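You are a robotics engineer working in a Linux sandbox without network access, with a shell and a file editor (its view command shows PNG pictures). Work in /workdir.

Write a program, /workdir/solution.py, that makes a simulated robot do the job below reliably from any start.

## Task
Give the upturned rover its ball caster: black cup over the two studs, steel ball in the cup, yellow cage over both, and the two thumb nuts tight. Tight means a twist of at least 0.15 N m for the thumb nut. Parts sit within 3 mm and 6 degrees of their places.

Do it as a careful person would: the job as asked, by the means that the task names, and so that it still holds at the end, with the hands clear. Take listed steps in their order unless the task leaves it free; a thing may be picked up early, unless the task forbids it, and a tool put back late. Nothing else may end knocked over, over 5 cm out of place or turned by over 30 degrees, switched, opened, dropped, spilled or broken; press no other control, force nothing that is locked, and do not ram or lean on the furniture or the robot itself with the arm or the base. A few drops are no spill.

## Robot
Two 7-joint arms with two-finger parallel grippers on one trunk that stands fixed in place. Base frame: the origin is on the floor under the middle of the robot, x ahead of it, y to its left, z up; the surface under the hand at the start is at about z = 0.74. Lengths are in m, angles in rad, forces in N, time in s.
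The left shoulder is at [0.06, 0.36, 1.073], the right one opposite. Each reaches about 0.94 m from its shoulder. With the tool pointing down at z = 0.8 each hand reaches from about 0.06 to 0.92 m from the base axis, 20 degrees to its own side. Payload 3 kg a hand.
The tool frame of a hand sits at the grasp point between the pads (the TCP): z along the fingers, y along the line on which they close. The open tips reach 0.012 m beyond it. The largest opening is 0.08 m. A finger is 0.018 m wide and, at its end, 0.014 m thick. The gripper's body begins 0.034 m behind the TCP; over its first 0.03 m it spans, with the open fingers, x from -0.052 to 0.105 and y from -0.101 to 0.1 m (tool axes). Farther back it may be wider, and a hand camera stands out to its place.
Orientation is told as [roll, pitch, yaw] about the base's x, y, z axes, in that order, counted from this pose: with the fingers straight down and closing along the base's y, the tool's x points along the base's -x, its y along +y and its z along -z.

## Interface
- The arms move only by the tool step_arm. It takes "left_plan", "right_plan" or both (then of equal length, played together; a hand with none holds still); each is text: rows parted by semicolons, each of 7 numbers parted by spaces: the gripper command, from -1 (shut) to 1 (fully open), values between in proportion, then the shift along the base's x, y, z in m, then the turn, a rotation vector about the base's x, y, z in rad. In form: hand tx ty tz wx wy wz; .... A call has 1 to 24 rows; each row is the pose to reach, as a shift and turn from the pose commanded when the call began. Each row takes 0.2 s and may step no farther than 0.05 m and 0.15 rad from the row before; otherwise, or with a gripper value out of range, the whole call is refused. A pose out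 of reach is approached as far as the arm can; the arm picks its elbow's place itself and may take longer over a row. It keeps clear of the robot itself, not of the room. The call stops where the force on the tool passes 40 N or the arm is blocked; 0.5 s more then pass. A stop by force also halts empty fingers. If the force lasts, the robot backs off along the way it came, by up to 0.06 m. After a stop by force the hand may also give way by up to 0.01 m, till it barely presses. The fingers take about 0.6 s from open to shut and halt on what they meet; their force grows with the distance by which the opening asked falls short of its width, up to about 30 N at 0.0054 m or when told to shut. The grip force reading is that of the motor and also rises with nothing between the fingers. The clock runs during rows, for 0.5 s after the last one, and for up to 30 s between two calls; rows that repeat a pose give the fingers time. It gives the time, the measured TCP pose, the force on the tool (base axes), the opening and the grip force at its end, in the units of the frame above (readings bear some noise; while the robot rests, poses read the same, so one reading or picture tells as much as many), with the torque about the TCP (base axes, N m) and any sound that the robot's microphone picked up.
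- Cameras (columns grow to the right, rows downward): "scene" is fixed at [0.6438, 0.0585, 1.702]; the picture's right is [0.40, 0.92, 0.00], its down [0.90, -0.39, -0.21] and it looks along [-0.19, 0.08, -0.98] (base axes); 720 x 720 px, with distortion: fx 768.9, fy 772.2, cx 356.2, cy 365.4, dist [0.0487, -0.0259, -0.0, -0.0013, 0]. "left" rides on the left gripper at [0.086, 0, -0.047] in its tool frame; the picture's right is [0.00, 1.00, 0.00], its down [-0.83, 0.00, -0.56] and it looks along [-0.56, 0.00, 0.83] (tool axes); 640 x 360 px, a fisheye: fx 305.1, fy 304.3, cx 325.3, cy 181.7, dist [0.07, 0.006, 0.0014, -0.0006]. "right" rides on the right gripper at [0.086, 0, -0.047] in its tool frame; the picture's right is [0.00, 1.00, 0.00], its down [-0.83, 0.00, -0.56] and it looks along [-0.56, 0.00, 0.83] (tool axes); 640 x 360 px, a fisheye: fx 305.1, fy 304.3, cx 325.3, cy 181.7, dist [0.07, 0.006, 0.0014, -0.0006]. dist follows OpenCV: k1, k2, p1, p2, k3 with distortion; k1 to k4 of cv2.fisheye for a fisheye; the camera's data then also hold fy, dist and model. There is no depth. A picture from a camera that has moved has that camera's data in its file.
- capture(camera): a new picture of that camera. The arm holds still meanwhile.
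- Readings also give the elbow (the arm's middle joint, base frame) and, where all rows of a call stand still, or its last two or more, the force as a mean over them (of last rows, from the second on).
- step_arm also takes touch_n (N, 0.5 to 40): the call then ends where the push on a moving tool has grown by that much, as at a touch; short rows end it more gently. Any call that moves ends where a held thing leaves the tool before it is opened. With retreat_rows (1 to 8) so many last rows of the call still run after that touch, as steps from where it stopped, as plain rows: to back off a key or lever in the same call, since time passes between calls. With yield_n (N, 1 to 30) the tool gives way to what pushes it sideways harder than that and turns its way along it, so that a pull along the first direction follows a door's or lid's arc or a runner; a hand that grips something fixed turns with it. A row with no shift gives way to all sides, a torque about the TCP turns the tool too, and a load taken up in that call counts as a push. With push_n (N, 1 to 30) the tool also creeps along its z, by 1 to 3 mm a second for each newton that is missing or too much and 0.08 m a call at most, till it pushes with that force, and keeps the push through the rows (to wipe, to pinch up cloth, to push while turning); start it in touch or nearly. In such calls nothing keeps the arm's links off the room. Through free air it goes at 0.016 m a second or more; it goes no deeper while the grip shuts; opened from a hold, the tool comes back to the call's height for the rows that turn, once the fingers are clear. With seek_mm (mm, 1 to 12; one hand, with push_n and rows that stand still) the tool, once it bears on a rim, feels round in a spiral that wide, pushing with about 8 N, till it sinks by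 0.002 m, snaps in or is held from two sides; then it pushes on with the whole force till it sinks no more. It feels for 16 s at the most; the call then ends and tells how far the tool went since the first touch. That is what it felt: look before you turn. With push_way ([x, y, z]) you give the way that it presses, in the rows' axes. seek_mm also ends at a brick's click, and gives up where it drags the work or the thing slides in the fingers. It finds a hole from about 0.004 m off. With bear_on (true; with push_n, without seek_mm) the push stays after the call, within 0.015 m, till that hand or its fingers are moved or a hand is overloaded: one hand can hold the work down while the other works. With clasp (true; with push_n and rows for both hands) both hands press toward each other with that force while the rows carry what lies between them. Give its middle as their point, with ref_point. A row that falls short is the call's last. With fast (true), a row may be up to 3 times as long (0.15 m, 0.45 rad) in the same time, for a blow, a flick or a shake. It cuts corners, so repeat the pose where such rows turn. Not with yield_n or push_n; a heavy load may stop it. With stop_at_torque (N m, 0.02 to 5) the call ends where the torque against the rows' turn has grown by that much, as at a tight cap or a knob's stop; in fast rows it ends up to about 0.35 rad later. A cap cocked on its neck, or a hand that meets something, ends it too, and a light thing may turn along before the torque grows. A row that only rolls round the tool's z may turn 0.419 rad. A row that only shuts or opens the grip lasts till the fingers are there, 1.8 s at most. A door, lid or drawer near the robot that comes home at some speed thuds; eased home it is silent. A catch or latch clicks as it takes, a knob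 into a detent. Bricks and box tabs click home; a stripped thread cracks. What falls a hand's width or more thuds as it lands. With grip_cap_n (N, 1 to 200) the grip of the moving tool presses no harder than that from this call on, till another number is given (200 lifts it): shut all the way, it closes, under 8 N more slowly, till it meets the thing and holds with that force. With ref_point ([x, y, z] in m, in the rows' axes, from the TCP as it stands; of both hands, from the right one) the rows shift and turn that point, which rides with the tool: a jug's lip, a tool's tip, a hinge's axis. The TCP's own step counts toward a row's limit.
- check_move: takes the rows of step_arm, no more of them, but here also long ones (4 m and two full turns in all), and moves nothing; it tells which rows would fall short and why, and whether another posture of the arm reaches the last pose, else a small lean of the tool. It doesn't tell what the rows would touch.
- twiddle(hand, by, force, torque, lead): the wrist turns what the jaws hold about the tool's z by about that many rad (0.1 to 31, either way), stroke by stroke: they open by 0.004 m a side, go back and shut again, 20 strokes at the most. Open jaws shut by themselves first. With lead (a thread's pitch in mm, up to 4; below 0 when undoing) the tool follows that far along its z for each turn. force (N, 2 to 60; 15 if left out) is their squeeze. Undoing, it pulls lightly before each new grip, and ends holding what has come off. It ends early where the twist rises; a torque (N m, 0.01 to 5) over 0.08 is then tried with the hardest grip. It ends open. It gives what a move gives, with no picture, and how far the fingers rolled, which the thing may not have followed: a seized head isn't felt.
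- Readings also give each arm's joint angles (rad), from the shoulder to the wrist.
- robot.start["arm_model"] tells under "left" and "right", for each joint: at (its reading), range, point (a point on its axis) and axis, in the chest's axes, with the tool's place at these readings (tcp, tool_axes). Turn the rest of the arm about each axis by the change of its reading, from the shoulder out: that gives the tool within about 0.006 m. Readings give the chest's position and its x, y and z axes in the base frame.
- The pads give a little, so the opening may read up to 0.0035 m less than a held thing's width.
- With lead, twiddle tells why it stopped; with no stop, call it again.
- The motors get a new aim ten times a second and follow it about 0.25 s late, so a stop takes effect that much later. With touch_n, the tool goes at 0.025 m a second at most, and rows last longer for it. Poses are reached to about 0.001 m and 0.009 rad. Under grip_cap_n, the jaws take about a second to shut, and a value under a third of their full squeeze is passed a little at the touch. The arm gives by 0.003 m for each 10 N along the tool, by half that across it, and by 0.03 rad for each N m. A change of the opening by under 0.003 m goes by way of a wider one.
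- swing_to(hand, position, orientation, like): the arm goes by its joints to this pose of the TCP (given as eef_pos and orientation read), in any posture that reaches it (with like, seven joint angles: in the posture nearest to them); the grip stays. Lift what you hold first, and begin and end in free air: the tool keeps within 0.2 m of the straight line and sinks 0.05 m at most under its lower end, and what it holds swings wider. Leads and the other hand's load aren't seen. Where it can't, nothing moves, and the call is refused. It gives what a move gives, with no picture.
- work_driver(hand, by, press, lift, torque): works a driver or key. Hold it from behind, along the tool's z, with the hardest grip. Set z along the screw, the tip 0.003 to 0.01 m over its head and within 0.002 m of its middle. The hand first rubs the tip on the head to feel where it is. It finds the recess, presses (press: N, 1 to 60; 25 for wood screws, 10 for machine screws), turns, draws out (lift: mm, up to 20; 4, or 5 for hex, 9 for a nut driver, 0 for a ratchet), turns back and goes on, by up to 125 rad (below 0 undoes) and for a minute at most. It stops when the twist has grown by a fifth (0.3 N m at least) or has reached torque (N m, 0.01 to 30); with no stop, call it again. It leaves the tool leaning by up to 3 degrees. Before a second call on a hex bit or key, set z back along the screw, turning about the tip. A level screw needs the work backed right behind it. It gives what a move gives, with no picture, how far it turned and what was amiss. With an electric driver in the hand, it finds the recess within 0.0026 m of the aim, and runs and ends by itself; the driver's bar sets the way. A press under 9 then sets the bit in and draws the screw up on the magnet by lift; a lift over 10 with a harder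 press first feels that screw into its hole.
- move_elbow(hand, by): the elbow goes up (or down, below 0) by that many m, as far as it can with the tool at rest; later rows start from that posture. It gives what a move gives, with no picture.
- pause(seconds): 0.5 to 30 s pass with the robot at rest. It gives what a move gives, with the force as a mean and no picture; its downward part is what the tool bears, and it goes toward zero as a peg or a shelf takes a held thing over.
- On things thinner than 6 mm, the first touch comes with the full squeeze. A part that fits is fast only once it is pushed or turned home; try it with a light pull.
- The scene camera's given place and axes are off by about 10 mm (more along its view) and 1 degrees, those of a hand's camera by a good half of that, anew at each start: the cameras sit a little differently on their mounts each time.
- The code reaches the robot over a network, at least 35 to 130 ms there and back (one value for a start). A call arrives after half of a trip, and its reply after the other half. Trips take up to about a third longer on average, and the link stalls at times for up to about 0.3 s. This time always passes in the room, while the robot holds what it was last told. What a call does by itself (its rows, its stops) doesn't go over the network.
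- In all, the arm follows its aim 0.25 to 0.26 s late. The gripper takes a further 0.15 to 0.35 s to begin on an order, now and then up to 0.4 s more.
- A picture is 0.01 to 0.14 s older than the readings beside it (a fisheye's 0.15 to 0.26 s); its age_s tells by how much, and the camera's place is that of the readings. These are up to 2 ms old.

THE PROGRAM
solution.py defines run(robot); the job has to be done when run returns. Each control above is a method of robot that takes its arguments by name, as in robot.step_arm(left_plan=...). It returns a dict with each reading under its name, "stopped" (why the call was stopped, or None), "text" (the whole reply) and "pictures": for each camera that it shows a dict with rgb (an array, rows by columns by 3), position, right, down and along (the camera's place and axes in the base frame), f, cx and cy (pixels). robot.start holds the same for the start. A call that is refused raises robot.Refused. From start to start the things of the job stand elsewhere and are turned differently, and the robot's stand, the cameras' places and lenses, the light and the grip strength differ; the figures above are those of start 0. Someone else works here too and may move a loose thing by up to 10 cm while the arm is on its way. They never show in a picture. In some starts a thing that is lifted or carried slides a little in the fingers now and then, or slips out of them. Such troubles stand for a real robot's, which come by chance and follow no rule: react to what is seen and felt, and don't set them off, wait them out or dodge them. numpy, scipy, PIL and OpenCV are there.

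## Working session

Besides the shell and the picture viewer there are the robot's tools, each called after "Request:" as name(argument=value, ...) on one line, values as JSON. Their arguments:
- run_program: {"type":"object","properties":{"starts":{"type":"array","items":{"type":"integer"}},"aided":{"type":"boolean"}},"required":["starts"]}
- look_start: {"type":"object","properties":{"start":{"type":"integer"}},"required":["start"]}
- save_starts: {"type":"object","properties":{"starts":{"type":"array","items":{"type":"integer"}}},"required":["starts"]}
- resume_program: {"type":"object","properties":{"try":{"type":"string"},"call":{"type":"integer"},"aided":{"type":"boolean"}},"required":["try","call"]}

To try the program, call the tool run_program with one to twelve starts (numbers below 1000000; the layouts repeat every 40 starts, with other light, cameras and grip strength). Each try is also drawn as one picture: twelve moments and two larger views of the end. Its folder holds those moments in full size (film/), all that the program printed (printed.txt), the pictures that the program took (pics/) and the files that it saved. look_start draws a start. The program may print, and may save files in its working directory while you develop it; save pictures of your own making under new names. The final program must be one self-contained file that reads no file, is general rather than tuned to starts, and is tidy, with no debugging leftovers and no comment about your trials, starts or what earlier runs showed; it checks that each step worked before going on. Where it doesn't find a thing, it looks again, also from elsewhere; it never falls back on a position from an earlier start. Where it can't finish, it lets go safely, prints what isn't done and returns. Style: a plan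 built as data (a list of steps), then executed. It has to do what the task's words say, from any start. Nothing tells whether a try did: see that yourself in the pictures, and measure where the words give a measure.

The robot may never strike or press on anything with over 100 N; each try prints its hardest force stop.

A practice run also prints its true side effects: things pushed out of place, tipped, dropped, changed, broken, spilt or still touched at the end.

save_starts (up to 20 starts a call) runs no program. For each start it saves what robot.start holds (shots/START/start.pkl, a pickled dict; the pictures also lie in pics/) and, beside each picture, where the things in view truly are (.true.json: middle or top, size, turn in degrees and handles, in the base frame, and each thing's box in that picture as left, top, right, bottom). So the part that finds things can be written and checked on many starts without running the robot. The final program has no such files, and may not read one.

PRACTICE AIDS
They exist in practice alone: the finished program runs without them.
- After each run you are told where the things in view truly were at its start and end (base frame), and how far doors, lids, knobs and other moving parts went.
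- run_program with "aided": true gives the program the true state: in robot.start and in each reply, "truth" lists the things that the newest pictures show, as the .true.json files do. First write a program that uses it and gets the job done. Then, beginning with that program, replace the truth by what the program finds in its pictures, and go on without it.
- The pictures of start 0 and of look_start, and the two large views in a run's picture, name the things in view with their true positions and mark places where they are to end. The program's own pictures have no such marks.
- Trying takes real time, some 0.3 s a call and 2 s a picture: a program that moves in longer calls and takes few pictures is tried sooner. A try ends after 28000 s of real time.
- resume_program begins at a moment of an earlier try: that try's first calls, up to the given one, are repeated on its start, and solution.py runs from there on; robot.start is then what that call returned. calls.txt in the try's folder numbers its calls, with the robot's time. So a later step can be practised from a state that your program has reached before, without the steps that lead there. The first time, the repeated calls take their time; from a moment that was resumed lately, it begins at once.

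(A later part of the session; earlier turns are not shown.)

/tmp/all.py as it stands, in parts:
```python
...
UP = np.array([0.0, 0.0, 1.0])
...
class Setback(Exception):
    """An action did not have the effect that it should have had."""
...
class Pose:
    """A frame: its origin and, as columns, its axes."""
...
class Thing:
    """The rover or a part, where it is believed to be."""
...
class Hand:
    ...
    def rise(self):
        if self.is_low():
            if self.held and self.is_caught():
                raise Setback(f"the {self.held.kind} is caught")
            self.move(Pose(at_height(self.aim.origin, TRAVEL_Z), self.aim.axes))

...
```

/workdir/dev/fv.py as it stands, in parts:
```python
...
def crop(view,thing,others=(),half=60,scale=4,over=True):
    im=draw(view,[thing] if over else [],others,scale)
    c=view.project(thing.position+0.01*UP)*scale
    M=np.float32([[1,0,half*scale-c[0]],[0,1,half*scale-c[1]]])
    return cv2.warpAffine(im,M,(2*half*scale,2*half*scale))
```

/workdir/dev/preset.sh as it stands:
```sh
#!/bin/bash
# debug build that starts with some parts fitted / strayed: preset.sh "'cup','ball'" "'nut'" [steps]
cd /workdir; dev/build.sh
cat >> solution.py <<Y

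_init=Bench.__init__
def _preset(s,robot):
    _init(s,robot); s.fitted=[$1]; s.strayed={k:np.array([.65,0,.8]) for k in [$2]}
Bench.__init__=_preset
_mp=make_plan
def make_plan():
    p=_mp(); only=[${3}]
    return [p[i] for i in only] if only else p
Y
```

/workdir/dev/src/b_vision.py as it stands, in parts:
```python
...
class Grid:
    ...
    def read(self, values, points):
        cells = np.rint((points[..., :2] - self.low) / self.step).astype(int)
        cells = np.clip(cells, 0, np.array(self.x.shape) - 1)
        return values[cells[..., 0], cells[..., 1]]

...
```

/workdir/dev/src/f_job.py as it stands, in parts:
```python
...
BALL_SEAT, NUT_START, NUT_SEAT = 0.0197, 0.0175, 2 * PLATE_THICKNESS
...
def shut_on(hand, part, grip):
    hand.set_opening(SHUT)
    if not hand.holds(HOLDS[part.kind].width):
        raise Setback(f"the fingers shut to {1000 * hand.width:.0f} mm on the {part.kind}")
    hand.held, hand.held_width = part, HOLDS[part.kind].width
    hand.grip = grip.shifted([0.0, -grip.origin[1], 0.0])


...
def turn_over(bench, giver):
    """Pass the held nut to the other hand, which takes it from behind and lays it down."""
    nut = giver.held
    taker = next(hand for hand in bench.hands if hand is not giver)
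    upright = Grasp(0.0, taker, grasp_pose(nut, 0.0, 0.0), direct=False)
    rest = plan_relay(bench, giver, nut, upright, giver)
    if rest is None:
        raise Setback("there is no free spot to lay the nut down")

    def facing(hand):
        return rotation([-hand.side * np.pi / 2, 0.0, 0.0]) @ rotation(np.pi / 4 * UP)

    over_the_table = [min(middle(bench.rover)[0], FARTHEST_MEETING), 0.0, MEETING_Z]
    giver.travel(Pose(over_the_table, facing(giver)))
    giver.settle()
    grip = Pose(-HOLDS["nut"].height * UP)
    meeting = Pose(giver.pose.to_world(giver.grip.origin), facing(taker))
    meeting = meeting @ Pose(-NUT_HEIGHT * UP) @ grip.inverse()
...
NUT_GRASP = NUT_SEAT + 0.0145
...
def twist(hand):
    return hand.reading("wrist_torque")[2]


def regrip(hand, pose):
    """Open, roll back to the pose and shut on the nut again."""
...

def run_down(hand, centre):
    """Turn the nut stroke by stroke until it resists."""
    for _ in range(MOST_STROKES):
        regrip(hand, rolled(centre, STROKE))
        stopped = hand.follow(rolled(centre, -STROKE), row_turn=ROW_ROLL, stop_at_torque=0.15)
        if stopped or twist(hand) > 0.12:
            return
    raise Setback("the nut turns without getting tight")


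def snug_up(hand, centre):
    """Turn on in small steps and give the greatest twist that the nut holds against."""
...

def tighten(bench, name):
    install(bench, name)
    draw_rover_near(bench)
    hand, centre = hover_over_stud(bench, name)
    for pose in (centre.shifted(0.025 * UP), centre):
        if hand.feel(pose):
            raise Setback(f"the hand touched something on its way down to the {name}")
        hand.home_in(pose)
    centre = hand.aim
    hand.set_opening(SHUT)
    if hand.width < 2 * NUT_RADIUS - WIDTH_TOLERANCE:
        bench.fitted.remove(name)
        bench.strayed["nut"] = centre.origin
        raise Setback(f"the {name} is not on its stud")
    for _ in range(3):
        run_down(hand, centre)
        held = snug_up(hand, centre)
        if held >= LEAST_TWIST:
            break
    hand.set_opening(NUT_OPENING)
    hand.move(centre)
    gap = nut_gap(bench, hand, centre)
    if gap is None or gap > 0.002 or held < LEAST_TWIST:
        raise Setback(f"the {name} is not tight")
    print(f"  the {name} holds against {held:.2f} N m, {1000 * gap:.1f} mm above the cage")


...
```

View /tmp/m1054.png

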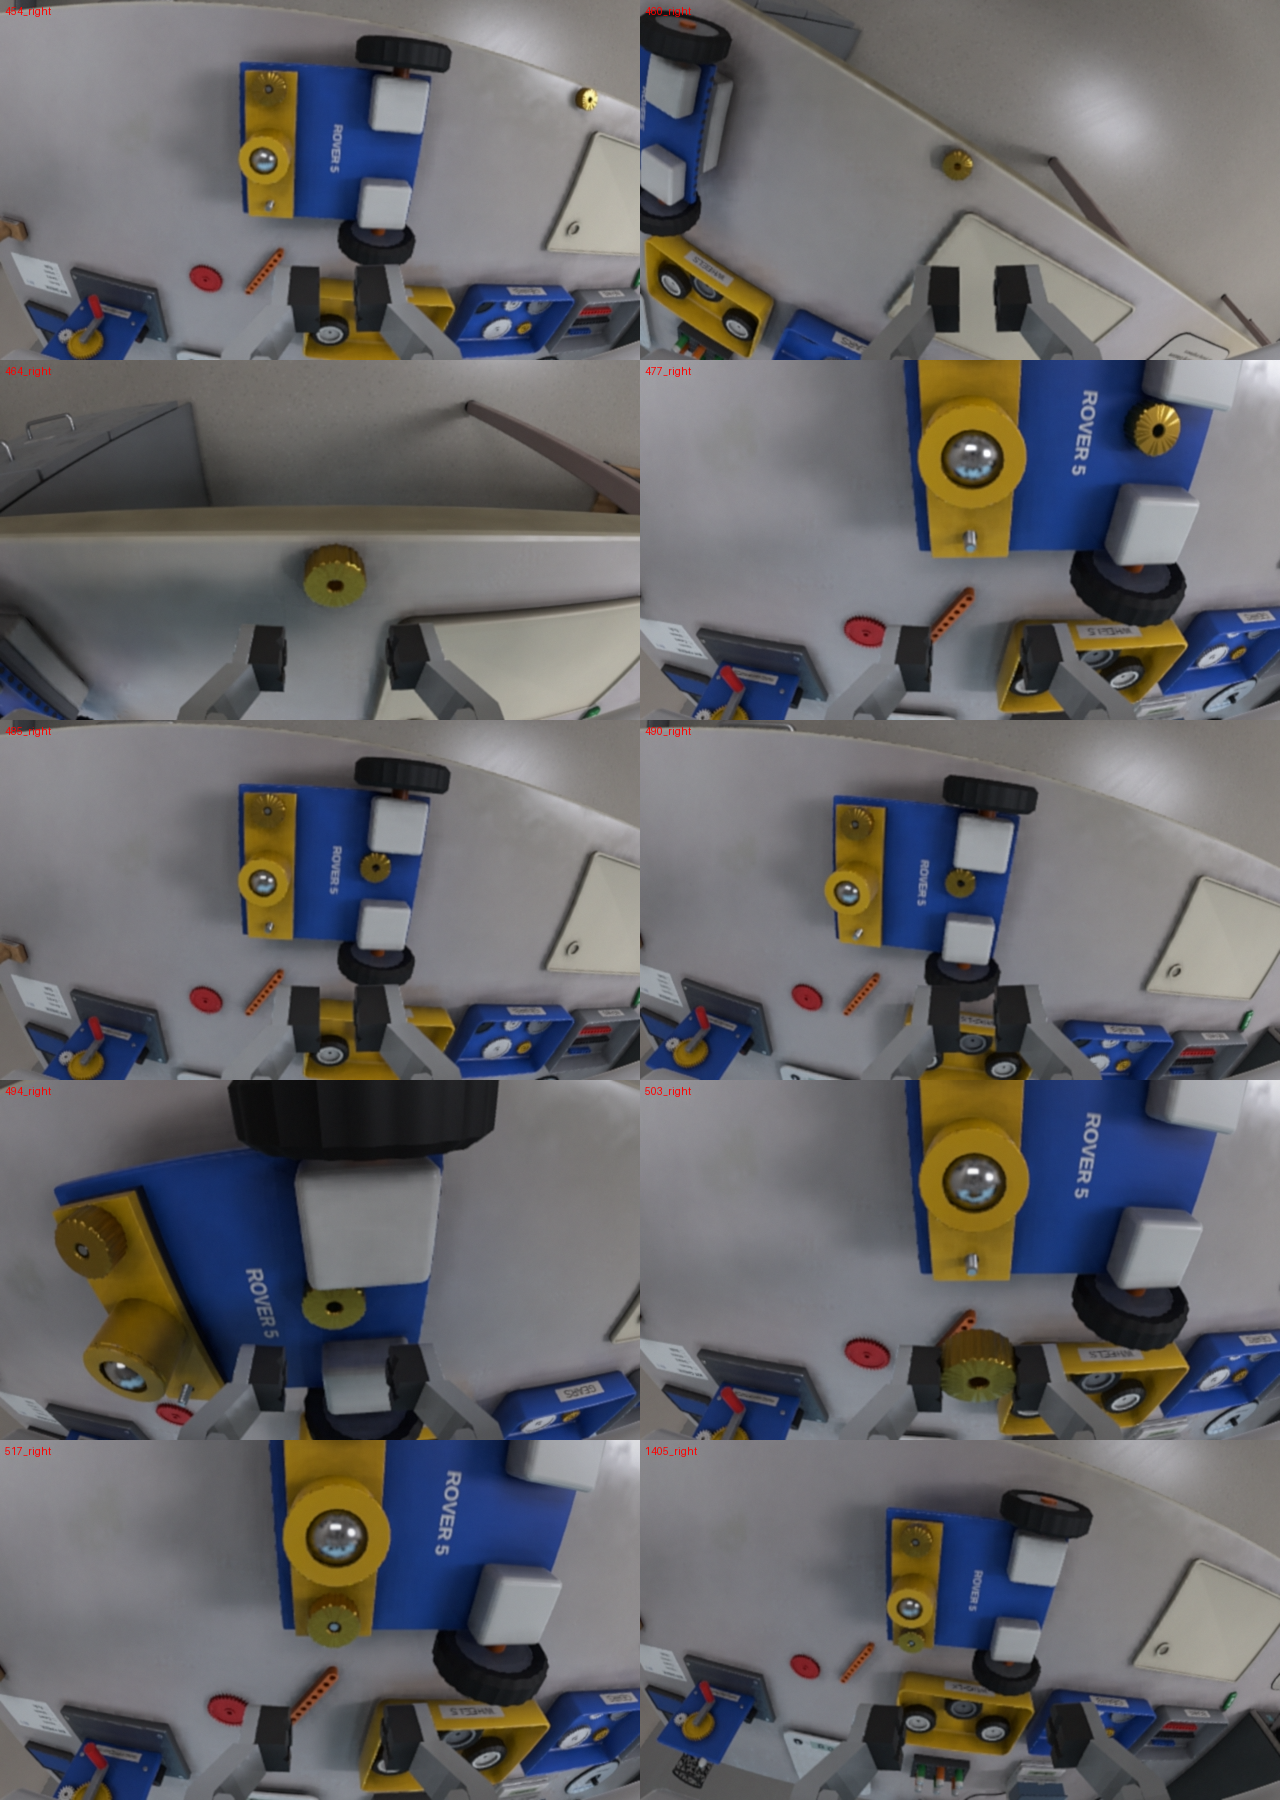

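```bash
cd /workdir; cat dev/debug.py; python3 - <<'E'
from PIL import Image, ImageDraw
names=['373_right','517_right','357_right','503_right']
W,H=640,360
im=Image.new('RGB',(W*2,H*2*2))
for i,n in enumerate(names):
    p=Image.open(f'runs/055_start1054/pics/{n}.png').convert('RGB').crop((200,60,520,360)).resize((640,600),Image.LANCZOS)
    ImageDraw.Draw(p).text((5,5),n,fill=(255,0,0))
    im.paste(p,((i%2)*W,(i//2)*600))
im.crop((0,0,1280,1200)).save('/tmp/m1054.png')
E
grep -n "NUT_\|STUD_" dev/src/[abce]*.py | head -40
```

```text
# ======== dev wrapper
import sys as _sys, time as _time, builtins as _b
_logf=open('log.txt','w')
def _p(*a): _b.print(*a,file=_logf,flush=True)
def print(*a):
    _p(*a)
    if str(a[0]).startswith(('  ','Not done','The caster')): _b.print(*a)
np.set_printoptions(precision=4, suppress=True, linewidth=200)
_NAME={'rover':'upturned rover','cup':'caster cup','cage':'caster cage','nut':'thumb nut','ball':'steel ball'}
class _Spy:
    def __init__(s, robot):
        s._r=robot; s.start=robot.start; s.Refused=robot.Refused; s.n=0; s.t=0; s.truth=robot.start.get('truth') or []; s.log=open('calls_log.txt','w'); s.seen={}
    def __getattr__(s,k):
        f=getattr(s._r,k)
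        def g(**kw):
            s.n+=1; r=f(**kw); s.t=r.get('t',s.t)
            if r.get('truth'): s.truth=r['truth']
            h='left' if 'left_plan' in kw else 'right' if 'right_plan' in kw else None
            extra=[l for l in r['text'].split('\n') if l and not l.startswith(('left_','right_','chest','t:')) and 'joints allow' not in l] if k!='capture' else ''
            o={a:b for a,b in kw.items() if not a.endswith('plan')}
            line=f"#{s.n} t={s.t} {k} {o} "
            if h: line+=f"{h} rows={kw[h+'_plan'].count(';')+1} p={r[h+'_eef_pos']} o={r[h+'_orientation']} F={r[h+'_force']} T={r[h+'_wrist_torque']} w={r[h+'_grip_width']} J={r[h+'_joint angles']} E={r[h+'_elbow']} "
            s.log.write(line+str(extra)+'\n'); s.log.flush()
            if extra and not (r.get('stopped') and 'touch' in str(r['stopped']) and len(extra)==1): _p('    ',f'#{s.n} t={s.t}',str(extra)[:260])
            if k=='capture':
                for p in r['pictures'].values(): p['tag']=f"{int(s.t):03d}{kw['camera'][0]}"
            return r
        return g
_spy=None; _fits=[]
_fit=fit
def fit(thing,views,spread,others=(),*a,**kw):
    r=_fit(thing,views,spread,others,*a,**kw)
    if not _sys._getframe(1).f_code.co_name.startswith('<') and _sys._getframe(1).f_code.co_name not in ('best','fit_on_edge','fit_propped','fit_on_rim'): _note(thing,views,spread,others,kw,r,_sys._getframe(1).f_code.co_name,_sys._getframe(2).f_code.co_name)
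    return r
def _wrapfit(name):
    f=globals()[name]
    def g(thing,view,others):
        r=f(thing,view,others); _note(thing,[view],UPRIGHT,others,{},r,name,'tilted'); return r
    globals()[name]=g
_wrapfit('fit_on_rim'); _wrapfit('fit_propped'); _wrapfit('fit_on_edge')
TILTED_FITS={k:tuple(globals()[f.__name__] for f in v) for k,v in TILTED_FITS.items()}
def _note(thing,views,spread,others,kw,r,who,who2):
    T=[t for t in _spy.truth if t['name']==_NAME[thing.kind] and 'foot_top_z' in t]; e=''
    if T:
        def err(t):
            p=Pose.turned(t['centre'],np.radians(t.get('yaw',0)))
            o=at_height(p.to_world([0,-.056,0]),.79) if thing.kind=='rover' else at_height(p.origin,t['foot_top_z'][0])
            return (r.pose.origin-o)*1000
        e=' err '+str(np.round(min(map(err,T),key=np.linalg.norm),1))
    _p(f"      fit {who2}/{who} {thing.kind} {[v.lens.get('tag') for v in views]} sup {r.support:.2f} at {r.pose.origin} yaw {r.pose.yaw:.3f} sl {r.pose.slant:.3f} moved {np.round(1000*(r.pose.origin-thing.position),1)}{e}"+(f" mount {views[0].mount.error}" if 'apparent' in kw else ''))
    _fits.append(dict(who=who,who2=who2,kind=thing.kind,pose=(thing.pose.origin,thing.pose.axes),out=(r.pose.origin,r.pose.axes),sup=r.support,spread=spread,kw={k:v for k,v in kw.items() if k!='apparent'},
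        others=[(o.kind,o.pose.origin,o.pose.axes) for o in others],truth=T,
        views=[(v.lens.get('tag'),np.array(v.lens['position']),v.mount.error.copy(),np.packbits(v.usable)) for v in views]))
    return r
_fb=fit_ball
def fit_ball(thing,views):
    r=_fb(thing,views)
    if len(views)>1:
        T=[t for t in _spy.truth if t['name']=='steel ball']
        _p(f"      ball {[v.lens.get('tag') for v in views]} sup {r.support:.2f} at {r.pose.origin} moved {np.round(1000*(r.pose.origin-thing.position),1)} err {T and np.round(1000*(r.pose.origin+BALL_RADIUS*UP-T[0]['centre']),1)}")
    return r
_cf=close_fit
def close_fit(thing,views,spread,others=()):
    global fit
    keep,fit=fit,_fit
    try: r=_cf(thing,views,spread,others)
    finally: fit=keep
    _note(thing,views,spread,others,{},r,_sys._getframe(1).f_code.co_name,_sys._getframe(2).f_code.co_name); return r
_fp=fit_plate
def fit_plate(thing,views,spread,others,**kw):
    r=_fp(thing,views,spread,others,**kw)
    _note(thing,views,spread,others,{},r,_sys._getframe(1).f_code.co_name,_sys._getframe(2).f_code.co_name); return r
_bg=best_grasp
def best_grasp(part,hands,placers,surroundings,*a,**kw):
    g=_bg(part,hands,placers,surroundings,*a,**kw)
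    if g and len(hands)==2: _p(f"    grasp #{_spy.n} {part.kind} {g.hand.name} cost {g.cost:.1f} crowd {surroundings.crowding(g.pose):.1f} yaw {g.pose.yaw:.2f} lean {-np.arcsin(g.pose.axes[2,0]):.2f} direct {g.direct}")
    return g
_sd=best_set_down
def best_set_down(*a):
    p=_sd(*a); _p('    set down at',p and p.origin); return p
_rs=best_rover_shift
def best_rover_shift(*a):
    p=_rs(*a); _p('    rover shift',p); return p
_co=carry_out
def carry_out(bench,step):
    _p(f'== #{_spy.n} t={_spy.t}'); return _co(bench,step)
_run=run
def run(robot):
    global _spy
    import pickle,gzip
    _spy=_Spy(robot)
    try: _run(_spy)
    finally:
        pickle.dump(_fits,gzip.open('fits.pkl.gz','wb')); _p('end',_spy.n,_spy.t)
dev/src/a_head.py:23:STUD_X, STUD_RADIUS, STUD_HEIGHT = 0.052, 0.0029, 0.024
dev/src/a_head.py:32:NUT_RADIUS, NUT_BORE, NUT_HEIGHT = 0.0125, 0.0034, 0.013
dev/src/a_head.py:170:STUDS = [cylinder(side * STUD_X, 0.0, STUD_RADIUS, 0.0, STUD_HEIGHT) for side in (-1, 1)]
dev/src/a_head.py:180:    "nut": [cylinder(0.0, 0.0, NUT_RADIUS, 0.0, NUT_HEIGHT)],
dev/src/b_vision.py:162:        parts.append(arc(NUT_HEIGHT * UP, NUT_BORE, -YELLOW + 2 * DARK))
dev/src/b_vision.py:191:NUT_IN_HAND = np.array([0.0005, 0.0002, 0.0005, HELD_STILL, 0.01, HELD_STILL])
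dev/src/c_find.py:203:    centre = nut.position + NUT_RADIUS * UP
dev/src/c_find.py:205:    guesses = [Pose.turned(centre, toward + turn, np.pi / 2) @ Pose(-NUT_HEIGHT / 2 * UP)
dev/src/c_find.py:252:    tops = nut.pose.to_world(NUT_HEIGHT * UP) - slides[:, None] * UP
dev/src/c_find.py:254:                  for radius in (0.6 * NUT_BORE, 2 * NUT_BORE))
dev/src/c_find.py:262:        return max(Fit(slid.pose, LEAST_SUPPORT["nut"]), close_fit(slid, [view], NUT_IN_HAND),
dev/src/e_choose.py:6:         "ball": Hold(0.018, 2 * BALL_RADIUS), "nut": Hold(0.014, 2 * NUT_RADIUS)}
dev/src/e_choose.py:151:    centre = nut.pose.to_world(NUT_HEIGHT / 2 * UP)
dev/src/e_choose.py:170:    studs = rover.pose.to_world([(x, 0.0, STUD_HEIGHT) for x in (-STUD_X, 0.0, STUD_X)])
```

View /tmp/m1054.png

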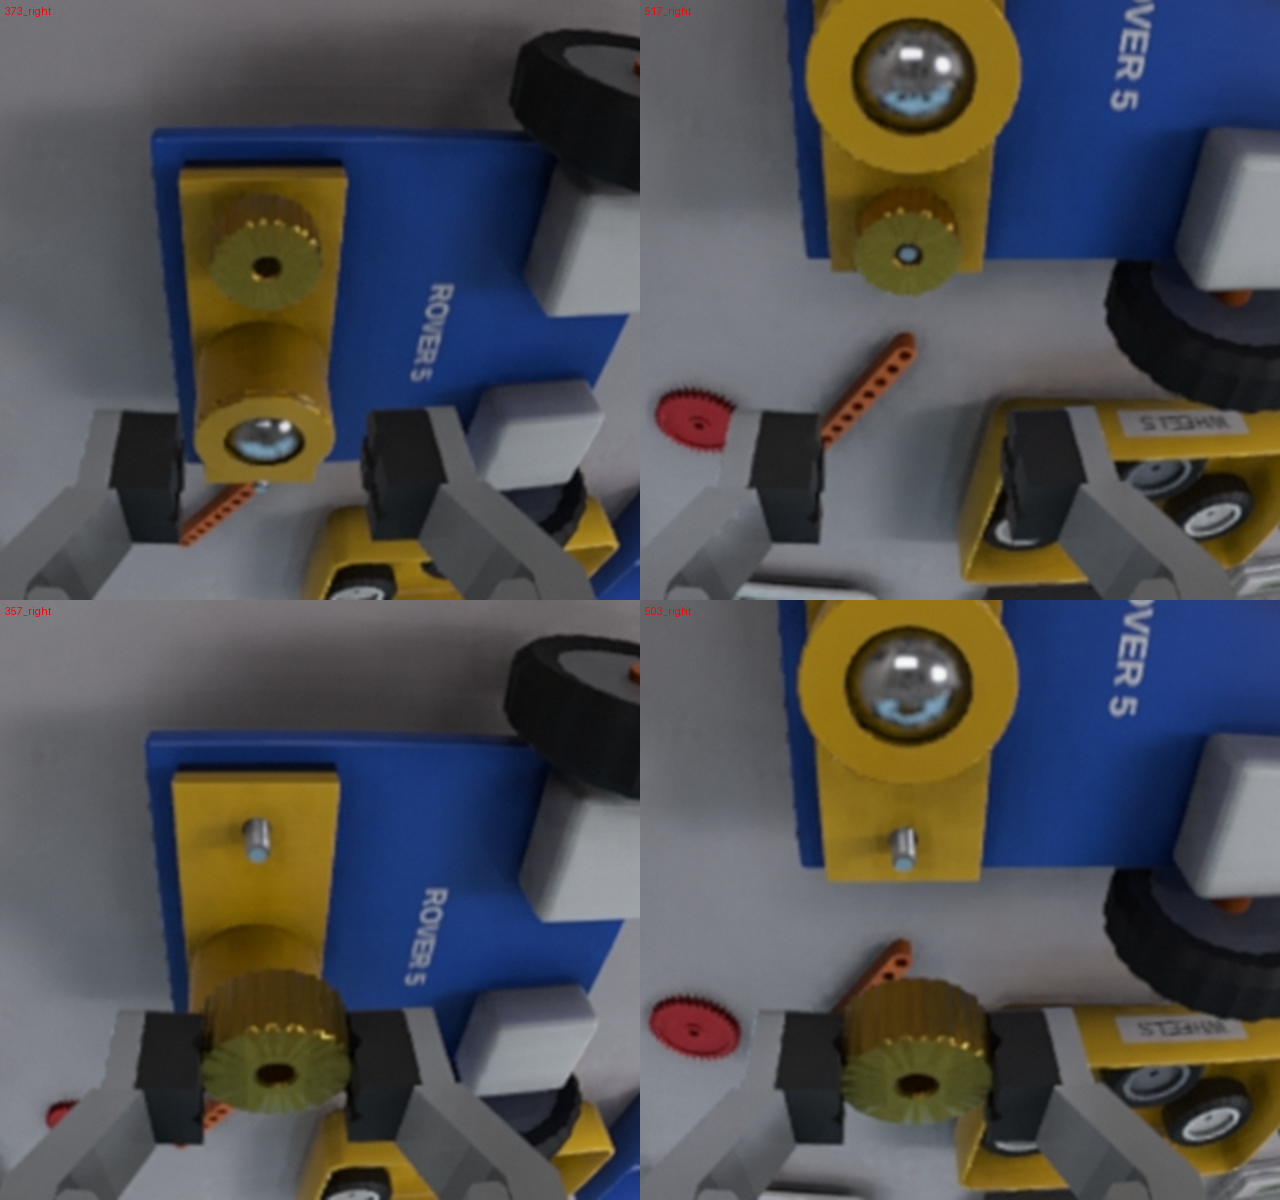

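```bash
cd /workdir; cat runs/055_start1049/printed.txt; awk '{printf "%s:%s:%s  ", $1,$2,$4}' runs/055_start1049/calls.txt | fold -w 200 | tail -42; ls runs/055_start1049/pics | grep png | sort -n | tr '\n' ' '; grep -n "class .*Setback\|class Setback" -A4 dev/src/*.py
```

```text
find the rover and the parts
put the cup over the studs
  the cup slipped out
put the ball in the cup
put the cage over both
put the first nut on its stud
tighten the first nut
  row 1 steps farther than a row can; nothing moved
  the first nut holds against 0.25 N m, -0.1 mm above the cage
put the second nut on its stud
tighten the second nut
  the second nut holds against 0.22 N m, 0.1 mm above the cage
let go
leave the rover where it stood
take the hands away
The caster is fitted and both nuts are tight.
rm  94:157.2:pause  95:157.4:capture  96:160.4:step_arm  97:164.2:step_arm  98:165.4:pause  99:165.7:capture  100:167.3:step_arm  101:169.2:step_arm  102:170.6:step_arm  103:171.8:step_arm  104:172.7:
step_arm  105:174.1:step_arm  106:177.9:step_arm  107:182.6:step_arm  108:183.6:step_arm  109:186.5:step_arm  110:187.7:step_arm  111:189.1:step_arm  112:193.2:step_arm  113:197.0:step_arm  114:198.2:
pause  115:198.3:capture  116:203.2:step_arm  117:207.4:step_arm  118:208.5:pause  119:208.7:capture  120:210.1:step_arm  121:211.9:step_arm  122:213.6:step_arm  123:214.4:step_arm  124:215.5:step_arm
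  125:216.3:step_arm  126:217.8:step_arm  127:221.8:step_arm  128:223.0:pause  129:223.1:capture  130:225.7:step_arm  131:226.9:pause  132:227.7:step_arm  133:228.8:pause  134:229.7:step_arm  135:230.
8:pause  136:231.7:step_arm  137:232.8:pause  138:234.4:step_arm  139:237.5:step_arm  140:239.2:step_arm  141:240.2:step_arm  142:241.3:pause  143:241.5:capture  144:244.5:step_arm  145:245.6:pause  1
46:245.8:capture  147:249.0:step_arm  148:253.0:step_arm  149:254.2:pause  150:254.3:capture  151:255.3:step_arm  152:257.2:step_arm  153:258.6:step_arm  154:259.9:step_arm  155:261.0:step_arm  156:26
2.4:step_arm  157:265.2:step_arm  158:266.3:pause  159:266.4:capture  160:269.5:step_arm  161:270.6:pause  162:271.5:step_arm  163:272.6:pause  164:275.3:step_arm  165:276.5:step_arm  166:277.6:step_a
rm  167:278.7:pause  168:278.9:capture  169:283.1:step_arm  170:286.8:step_arm  171:288.0:pause  172:289.6:step_arm  173:290.7:pause  174:290.9:capture  175:293.0:step_arm  176:294.1:pause  177:294.2:
capture  178:297.7:step_arm  179:301.6:step_arm  180:302.7:pause  181:302.8:capture  182:303.9:step_arm  183:305.8:step_arm  184:307.2:step_arm  185:308.9:step_arm  186:309.8:step_arm  187:311.0:step_
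arm  188:312.3:step_arm  189:316.9:step_arm  190:317.8:step_arm  191:319.9:step_arm  192:321.3:step_arm  193:322.8:step_arm  194:326.2:step_arm  195:330.4:step_arm  196:331.6:pause  197:331.7:capture 
 198:334.4:step_arm  199:338.2:step_arm  200:339.4:pause  201:339.5:capture  202:340.6:step_arm  203:342.4:step_arm  204:343.9:step_arm  205:345.1:step_arm  206:346.0:step_arm  207:347.2:step_arm  208
:350.0:step_arm  209:351.1:pause  210:351.3:capture  211:353.7:step_arm  212:354.9:pause  213:355.7:step_arm  214:356.9:pause  215:357.7:step_arm  216:358.8:pause  217:360.6:step_arm  218:363.7:step_a
rm  219:365.4:step_arm  220:366.4:step_arm  221:367.5:pause  222:368.7:pause  223:368.8:capture  224:371.8:step_arm  225:372.9:pause  226:373.1:capture  227:375.5:step_arm  228:379.8:step_arm  229:380
.9:pause  230:381.1:capture  231:382.0:step_arm  232:383.9:step_arm  233:385.3:step_arm  234:386.6:step_arm  235:387.4:step_arm  236:388.9:step_arm  237:391.7:step_arm  238:392.9:pause  239:393.0:capt
ure  240:395.8:step_arm  241:396.9:pause  242:397.8:step_arm  243:399.0:pause  244:401.4:step_arm  245:402.6:step_arm  246:403.7:step_arm  247:404.5:step_arm  248:405.7:pause  249:405.8:capture  250:4
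08.1:step_arm  251:409.3:pause  252:410.1:step_arm  253:411.3:pause  254:412.2:step_arm  255:413.3:pause  256:415.0:step_arm  257:416.1:pause  258:417.0:step_arm  259:418.1:pause  260:419.4:step_arm  
261:422.2:step_arm  262:424.6:step_arm  263:428.6:step_arm  264:430.2:step_arm  265:433.7:step_arm  266:436.1:step_arm  267:440.0:step_arm  268:441.9:step_arm  269:445.5:step_arm  270:447.2:step_arm  
271:450.8:step_arm  272:452.5:step_arm  273:455.9:step_arm  274:457.6:step_arm  275:460.9:step_arm  276:462.8:step_arm  277:466.6:step_arm  278:468.2:step_arm  279:471.7:step_arm  280:473.4:step_arm  
281:476.9:step_arm  282:478.5:step_arm  283:482.4:step_arm  284:484.0:step_arm  285:487.4:step_arm  286:489.1:step_arm  287:492.8:step_arm  288:494.4:step_arm  289:497.9:step_arm  290:499.5:step_arm  
291:503.0:step_arm  292:504.6:step_arm  293:508.5:step_arm  294:510.1:step_arm  295:513.6:step_arm  296:515.2:step_arm  297:518.7:step_arm  298:520.3:step_arm  299:524.2:step_arm  300:525.8:step_arm  
301:529.5:step_arm  302:531.2:step_arm  303:534.9:step_arm  304:536.6:step_arm  305:540.4:step_arm  306:542.1:step_arm  307:545.3:step_arm  308:547.2:step_arm  309:550.5:step_arm  310:551.3:step_arm  
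311:552.1:step_arm  312:553.8:step_arm  313:554.6:step_arm  314:555.4:step_arm  315:556.3:step_arm  316:557.1:step_arm  317:558.0:step_arm  318:558.8:step_arm  319:559.6:step_arm  320:560.5:step_arm  
321:561.3:step_arm  322:562.2:step_arm  323:563.0:step_arm  324:564.3:pause  325:565.4:pause  326:567.4:step_arm  327:568.5:step_arm  328:569.7:step_arm  329:570.8:pause  330:571.0:capture  331:572.9:
step_arm  332:574.0:pause  333:574.1:capture  334:576.3:step_arm  335:577.5:pause  336:577.6:capture  337:579.9:step_arm  338:581.1:pause  339:582.9:step_arm  340:584.0:pause  341:584.9:step_arm  342:
586.0:pause  343:587.0:step_arm  344:588.2:pause  345:589.0:step_arm  346:590.2:pause  347:591.0:step_arm  348:592.2:step_arm  349:595.1:step_arm  350:596.1:step_arm  351:598.5:step_arm  352:599.3:ste
p_arm  353:600.1:step_arm  354:601.0:step_arm  355:601.8:step_arm  356:602.7:step_arm  357:603.5:step_arm  358:604.3:step_arm  359:605.2:step_arm  360:606.0:step_arm  361:606.9:step_arm  362:607.7:ste
p_arm  363:608.6:step_arm  364:609.4:step_arm  365:610.3:step_arm  366:611.5:step_arm  367:613.0:step_arm  368:613.8:step_arm  369:615.0:step_arm  370:617.6:step_arm  371:618.7:step_arm  372:621.9:ste
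p_arm  373:623.4:swing_to  374:627.0:step_arm  375:628.1:pause  376:628.3:capture  377:630.7:step_arm  378:631.9:pause  379:632.0:capture  380:637.1:step_arm  381:638.1:step_arm  382:642.3:step_arm  3
83:643.5:pause  384:643.6:capture  385:644.6:step_arm  386:646.4:step_arm  387:647.9:step_arm  388:649.1:step_arm  389:650.0:step_arm  390:651.4:step_arm  391:654.9:step_arm  392:659.6:step_arm  393:6
60.7:step_arm  394:662.2:step_arm  395:663.6:step_arm  396:665.0:step_arm  397:668.7:step_arm  398:672.6:step_arm  399:673.7:pause  400:673.9:capture  401:676.6:step_arm  402:680.9:step_arm  403:682.0
:pause  404:682.2:capture  405:683.3:step_arm  406:685.2:step_arm  407:686.7:step_arm  408:687.7:step_arm  409:688.7:step_arm  410:690.1:step_arm  411:692.4:step_arm  412:693.5:pause  413:693.7:captur
e  414:696.5:step_arm  415:697.6:pause  416:698.8:step_arm  417:699.9:pause  418:700.9:step_arm  419:702.1:pause  420:702.9:step_arm  421:704.1:pause  422:704.9:step_arm  423:707.0:step_arm  424:710.0
:step_arm  425:712.4:step_arm  426:713.6:step_arm  427:715.1:step_arm  428:716.3:pause  429:716.4:capture  430:718.8:step_arm  431:719.9:pause  432:720.7:step_arm  433:721.9:pause  434:722.7:step_arm 
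 435:723.9:pause  436:724.7:step_arm  437:725.8:pause  438:727.5:step_arm  439:728.6:pause  440:729.9:step_arm  441:732.9:step_arm  442:734.6:step_arm  443:738.0:step_arm  444:739.6:step_arm  445:742.
9:step_arm  446:744.5:step_arm  447:747.8:step_arm  448:749.4:step_arm  449:752.7:step_arm  450:754.3:step_arm  451:758.0:step_arm  452:759.6:step_arm  453:763.5:step_arm  454:765.1:step_arm  455:768.
8:step_arm  456:770.4:step_arm  457:773.9:step_arm  458:775.5:step_arm  459:779.2:step_arm  460:780.8:step_arm  461:784.3:step_arm  462:785.9:step_arm  463:789.2:step_arm  464:790.8:step_arm  465:794.
1:step_arm  466:795.8:step_arm  467:798.8:step_arm  468:800.5:step_arm  469:803.7:step_arm  470:805.4:step_arm  471:808.8:step_arm  472:810.4:step_arm  473:813.9:step_arm  474:816.2:step_arm  475:819.
7:step_arm  476:821.3:step_arm  477:824.6:step_arm  478:826.2:step_arm  479:830.1:step_arm  480:831.8:step_arm  481:835.2:step_arm  482:837.0:step_arm  483:840.4:step_arm  484:842.1:step_arm  485:845.
3:step_arm  486:847.0:step_arm  487:850.4:step_arm  488:852.3:step_arm  489:855.6:step_arm  490:856.4:step_arm  491:857.3:step_arm  492:858.1:step_arm  493:859.0:step_arm  494:859.8:step_arm  495:860.
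6:step_arm  496:861.5:step_arm  497:862.3:step_arm  498:863.2:step_arm  499:864.0:step_arm  500:864.9:step_arm  501:866.5:step_arm  502:867.4:step_arm  503:868.2:step_arm  504:869.1:step_arm  505:869.
9:step_arm  506:870.9:step_arm  507:871.7:step_arm  508:873.7:step_arm  509:875.6:step_arm  510:876.6:step_arm  511:877.8:step_arm  512:880.5:step_arm  513:881.6:step_arm  514:882.7:pause  515:883.9:p
ause  516:888.5:step_arm  000_left.png 000_right.png 000_scene.png 003_scene.png 007_right.png 011_right.png 014_right.png 018_right.png 022_right.png 025_right.png 030_left.png 034_left.png 038_left.png 041_left.png 045_left.png 048_left.png 052_left.png 057_left.png 078_right.png 081_right.png 088_right.png 102_right.png 105_right.png 108_scene.png 111_right.png 116_left.png 121_left.png 140_right.png 145_right.png 156_right.png 171_right.png 174_right.png 179_right.png 189_right.png 199_right.png 205_left.png 209_left.png 213_left.png 231_right.png 235_right.png 245_right.png 259_right.png 262_right.png 266_right.png 276_right.png 287_right.png 375_right.png 378_right.png 381_right.png 423_left.png 426_left.png 431_left.png 448_right.png 452_right.png 462_right.png 478_right.png dev/src/a_head.py:43:class Setback(Exception):
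dev/src/a_head.py-44-    """An action did not have the effect that it should have had."""
dev/src/a_head.py-45-
dev/src/a_head.py-46-
dev/src/a_head.py:47:class Blocked(Setback):
dev/src/a_head.py-48-    """A hand met something on its way to this pose."""
dev/src/a_head.py-49-
dev/src/a_head.py-50-    def __init__(self, message, pose):
dev/src/a_head.py-51-        super().__init__(message)
--
dev/src/a_head.py:55:class WrongWayUp(Setback):
dev/src/a_head.py-56-    """A nut slides down its stud without taking the thread."""
dev/src/a_head.py-57-
dev/src/a_head.py-58-
dev/src/a_head.py-59-# ---------------------------------------------------------------- geometry
```

View /workdir/runs/055_start1049/film.png

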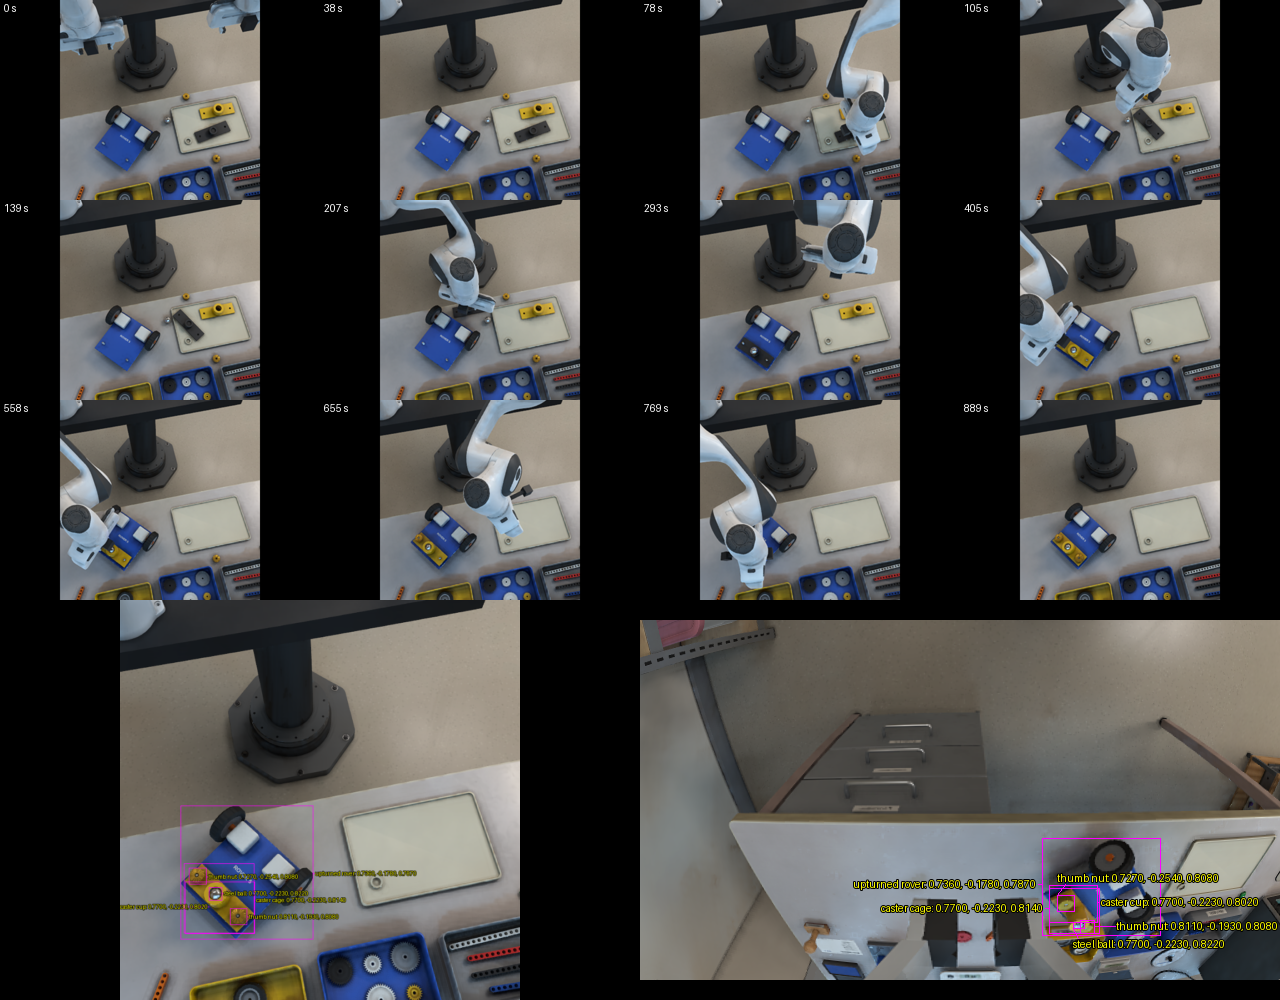

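```bash
cd /workdir; cp -r dev/src dev/src_bak_055; python3 - <<'E'
p='dev/src/f_job.py'
s=open(p).read()
def rep(a,b):
    global s
    assert s.count(a)==1,a
    s=s.replace(a,b)
rep('''    """Turn the nut stroke by stroke until it resists."""
''','''    """Turn the nut stroke by stroke, and tell whether it has come to resist."""
''')
rep('''        if stopped or twist(hand) > 0.12:
            return
    raise Setback("the nut turns without getting tight")
''','''        if stopped or twist(hand) > 0.12:
            return True
    return False
''')
rep('''def tighten(bench, name):
''','''def lift_off(bench, hand, name, centre):
    """Take a nut off its stud again, if it comes with a light pull."""
    regrip(hand, centre)
    grip = Pose((NUT_SEAT - NUT_GRASP) * UP)
    shut_on(hand, Thing("nut", hand.pose @ grip), grip)
    hand.rise()
    bench.fitted.remove(name)


def tighten(bench, name):
''')
rep('''        run_down(hand, centre)
        held = snug_up(hand, centre)
''','''        if not run_down(hand, centre):
            lift_off(bench, hand, name, centre)
            turn_over(bench, hand)
            raise Setback(f"the {name} has not taken the thread and is turned over")
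        held = snug_up(hand, centre)
''')
rep('''        raise Setback("there is no free spot to lay the nut down")
''','''        raise Setback("there is no free spot to lay the nut down")
    giver.put_back_at = rest
''')
open(p,'w').write(s)
E
grep -n "def grasp_pose" -A14 dev/src/e_choose.py; grep -n "def best_set_down" -A45 dev/src/e_choose.py; dev/preset.sh "'cup','ball','cage','first nut'" "" "0,5"
```

```text
20:def grasp_pose(part, turn, lean):
21-    """The hand round the part, raised so that a leaning fingertip comes no lower."""
22-    pose = part.pose @ Pose.turned((HOLDS[part.kind].height - 0.006) * UP, turn, lean)
23-    rise = 0.0 if part.kind == "ball" else 0.009 * abs(np.sin(lean))
24-    return (pose @ Pose(0.006 * UP)).shifted(rise * UP)
25-
26-
27-class Surroundings:
28-    """What a hand has to keep clear of while it holds a part on the table."""
29-
30-    def __init__(self, part, things, ground, span):
31-        self.ground, self.span = ground, span
32-        self.others = [thing for thing in things if thing is not part]
33-        fingers = finger_solids(HOLDS[part.kind].width + FINGER_PLAY)
34-        self.points = np.concatenate([PALM_POINTS, *(solid_points(one, 0.005) for one in fingers)])
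122:def best_set_down(part, grasp, receiver, surroundings):
123-    """The pose in which the grasping hand should leave the part for an easy, upright hold.
124-
125-    A plate that lay on its side is left leaning on its lower edge, and sinks flat from there.
126-    """
127-    grip = grasp.pose.inverse() @ part.pose
128-    if part.on_its_side:
129-        edge = Pose([0.0, -PLATE_HALF_WIDTH, 0.0])
130-        grip = grip @ edge.nudged([0, 0, 0, RIGHTING_ROLL - part.pose.slant, 0, 0]) @ edge.inverse()
131-    best_cost, best_pose = np.inf, None
132-    for cost, place in free_places(part, receiver, surroundings):
133-        if cost >= best_cost:
134-            break
135-        poses = [place @ Pose.turned(np.zeros(3), turn) @ grip.inverse()
136-                 for turn in (YAWS[::12] if part.kind in PLATES else YAWS)]
137-        options = [(surroundings.crowding(pose) + awkwardness(grasp.hand, pose), pose)
138-                   for pose in poses if grasp.hand.reaches(pose)]
139-        if options:
140-            giving, pose = min(options, key=lambda option: option[0])
141-            taking = best_grasp(Thing(part.kind, place), [receiver], [receiver], surroundings,
142-                                leans=[0.0])
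143-            cost += giving + (taking.cost if taking else 2 * RELAY_COST)
144-            if cost < best_cost:
145-                best_cost, best_pose = cost, pose
146-    return best_pose
147-
148-
149-def best_tipping(nut, hands, surroundings, failed):
150-    """A hand round a nut on its rim, and its push along the nut's axis and slightly up."""
151-    centre = nut.pose.to_world(NUT_HEIGHT / 2 * UP)
152-    ground, grasps = surroundings.ground, []
153-    for way in (nut.pose.axes[:, 2], -nut.pose.axes[:, 2]):
154-        room, push = ground.grid.read(ground.room, centre + 0.02 * way), 0.028 * way + 0.008 * UP
155-        for turn in (np.pi / 2, -np.pi / 2):
156-            pose = Pose.turned(centre + (FINGERTIP + 0.003) * UP, bearing(way) + turn)
157-            cost = (surroundings.crowding(pose) + surroundings.crowding(pose.shifted(push))
158-                    + resemblance(pose, failed) - 300 * min(room, 0.02))
159-            grasps += [Grasp(cost + awkwardness(hand, pose), hand, pose, True, push)
160-                       for hand in hands if hand.reaches(pose) and hand.reaches(pose.shifted(push))]
161-    return min(grasps, key=lambda grasp: grasp.cost, default=None)
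162-
163-
164-def best_rover_shift(rover, hands, things, ground, away_from=None):
165-    """A short slide over bare table that leaves both studs within reach and a part clear."""
166-    footprint = rover.pose.to_world(np.concatenate(
167-        [solid_points(solid._replace(bottom=-DECK_HEIGHT, top=-DECK_HEIGHT), 0.008)
2228 solution.py
```

Request:
resume_program(try="055_start1049", call=247)

```text
start 1049: the program ran to its end; ended at 618 s after 112 calls; force stops 0; side effects: none; picture: runs/056_start1049/film.png
truly, at the start (base frame, m): upturned rover middle [0.745, -0.165, 0.787], turned 45.0 degrees; caster cup middle [0.774, 0.16, 0.757], turned 99.0 degrees; steel ball middle [0.695, 0.004, 0.753], turned -171.0 degrees; caster cage middle [0.698, 0.2, 0.763], turned -90.0 degrees; thumb nut middle [0.874, 0.146, 0.746], turned -75.0 degrees; thumb nut middle [0.614, 0.097, 0.746], turned 71.0 degrees; caster parts board middle [0.74, 0.16, 0.745], turned -90.0 degrees; eject button middle [0.891, 0.471, 1.014], slid to -0.0 (shut 0.0, open 0.002)
truly, at the end (base frame, m): upturned rover middle [0.744, -0.17, 0.787], turned 44.0 degrees; caster cup middle [0.783, -0.21, 0.802], turned -136.0 degrees; steel ball middle [0.783, -0.21, 0.822], turned -127.0 degrees; caster cage middle [0.783, -0.21, 0.814], turned -136.0 degrees; thumb nut middle [0.874, 0.146, 0.746], turned -75.0 degrees; thumb nut middle [0.746, -0.246, 0.808], turned 95.0 degrees
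truly, parts that move: eject button slides from 0 (shut) to 2 (open) mm: -0 at the start, -0 to -0 on the way, -0 at the end; main mouse second button slides from 0 (shut) to 1 (open) mm: -0 at the start, -0 to -0 on the way, -0 at the end; main mouse main button slides from 0 (shut) to 1 (open) mm: -0 at the start, -0 to -0 on the way, -0 at the end; tower power button slides from 0 (shut) to 2 (open) mm: -0 at the start, -0 to -0 on the way, -0 at the end
  the first nut holds against 0.26 N m, 0.0 mm above the cage
The caster is fitted and both nuts are tight.
```

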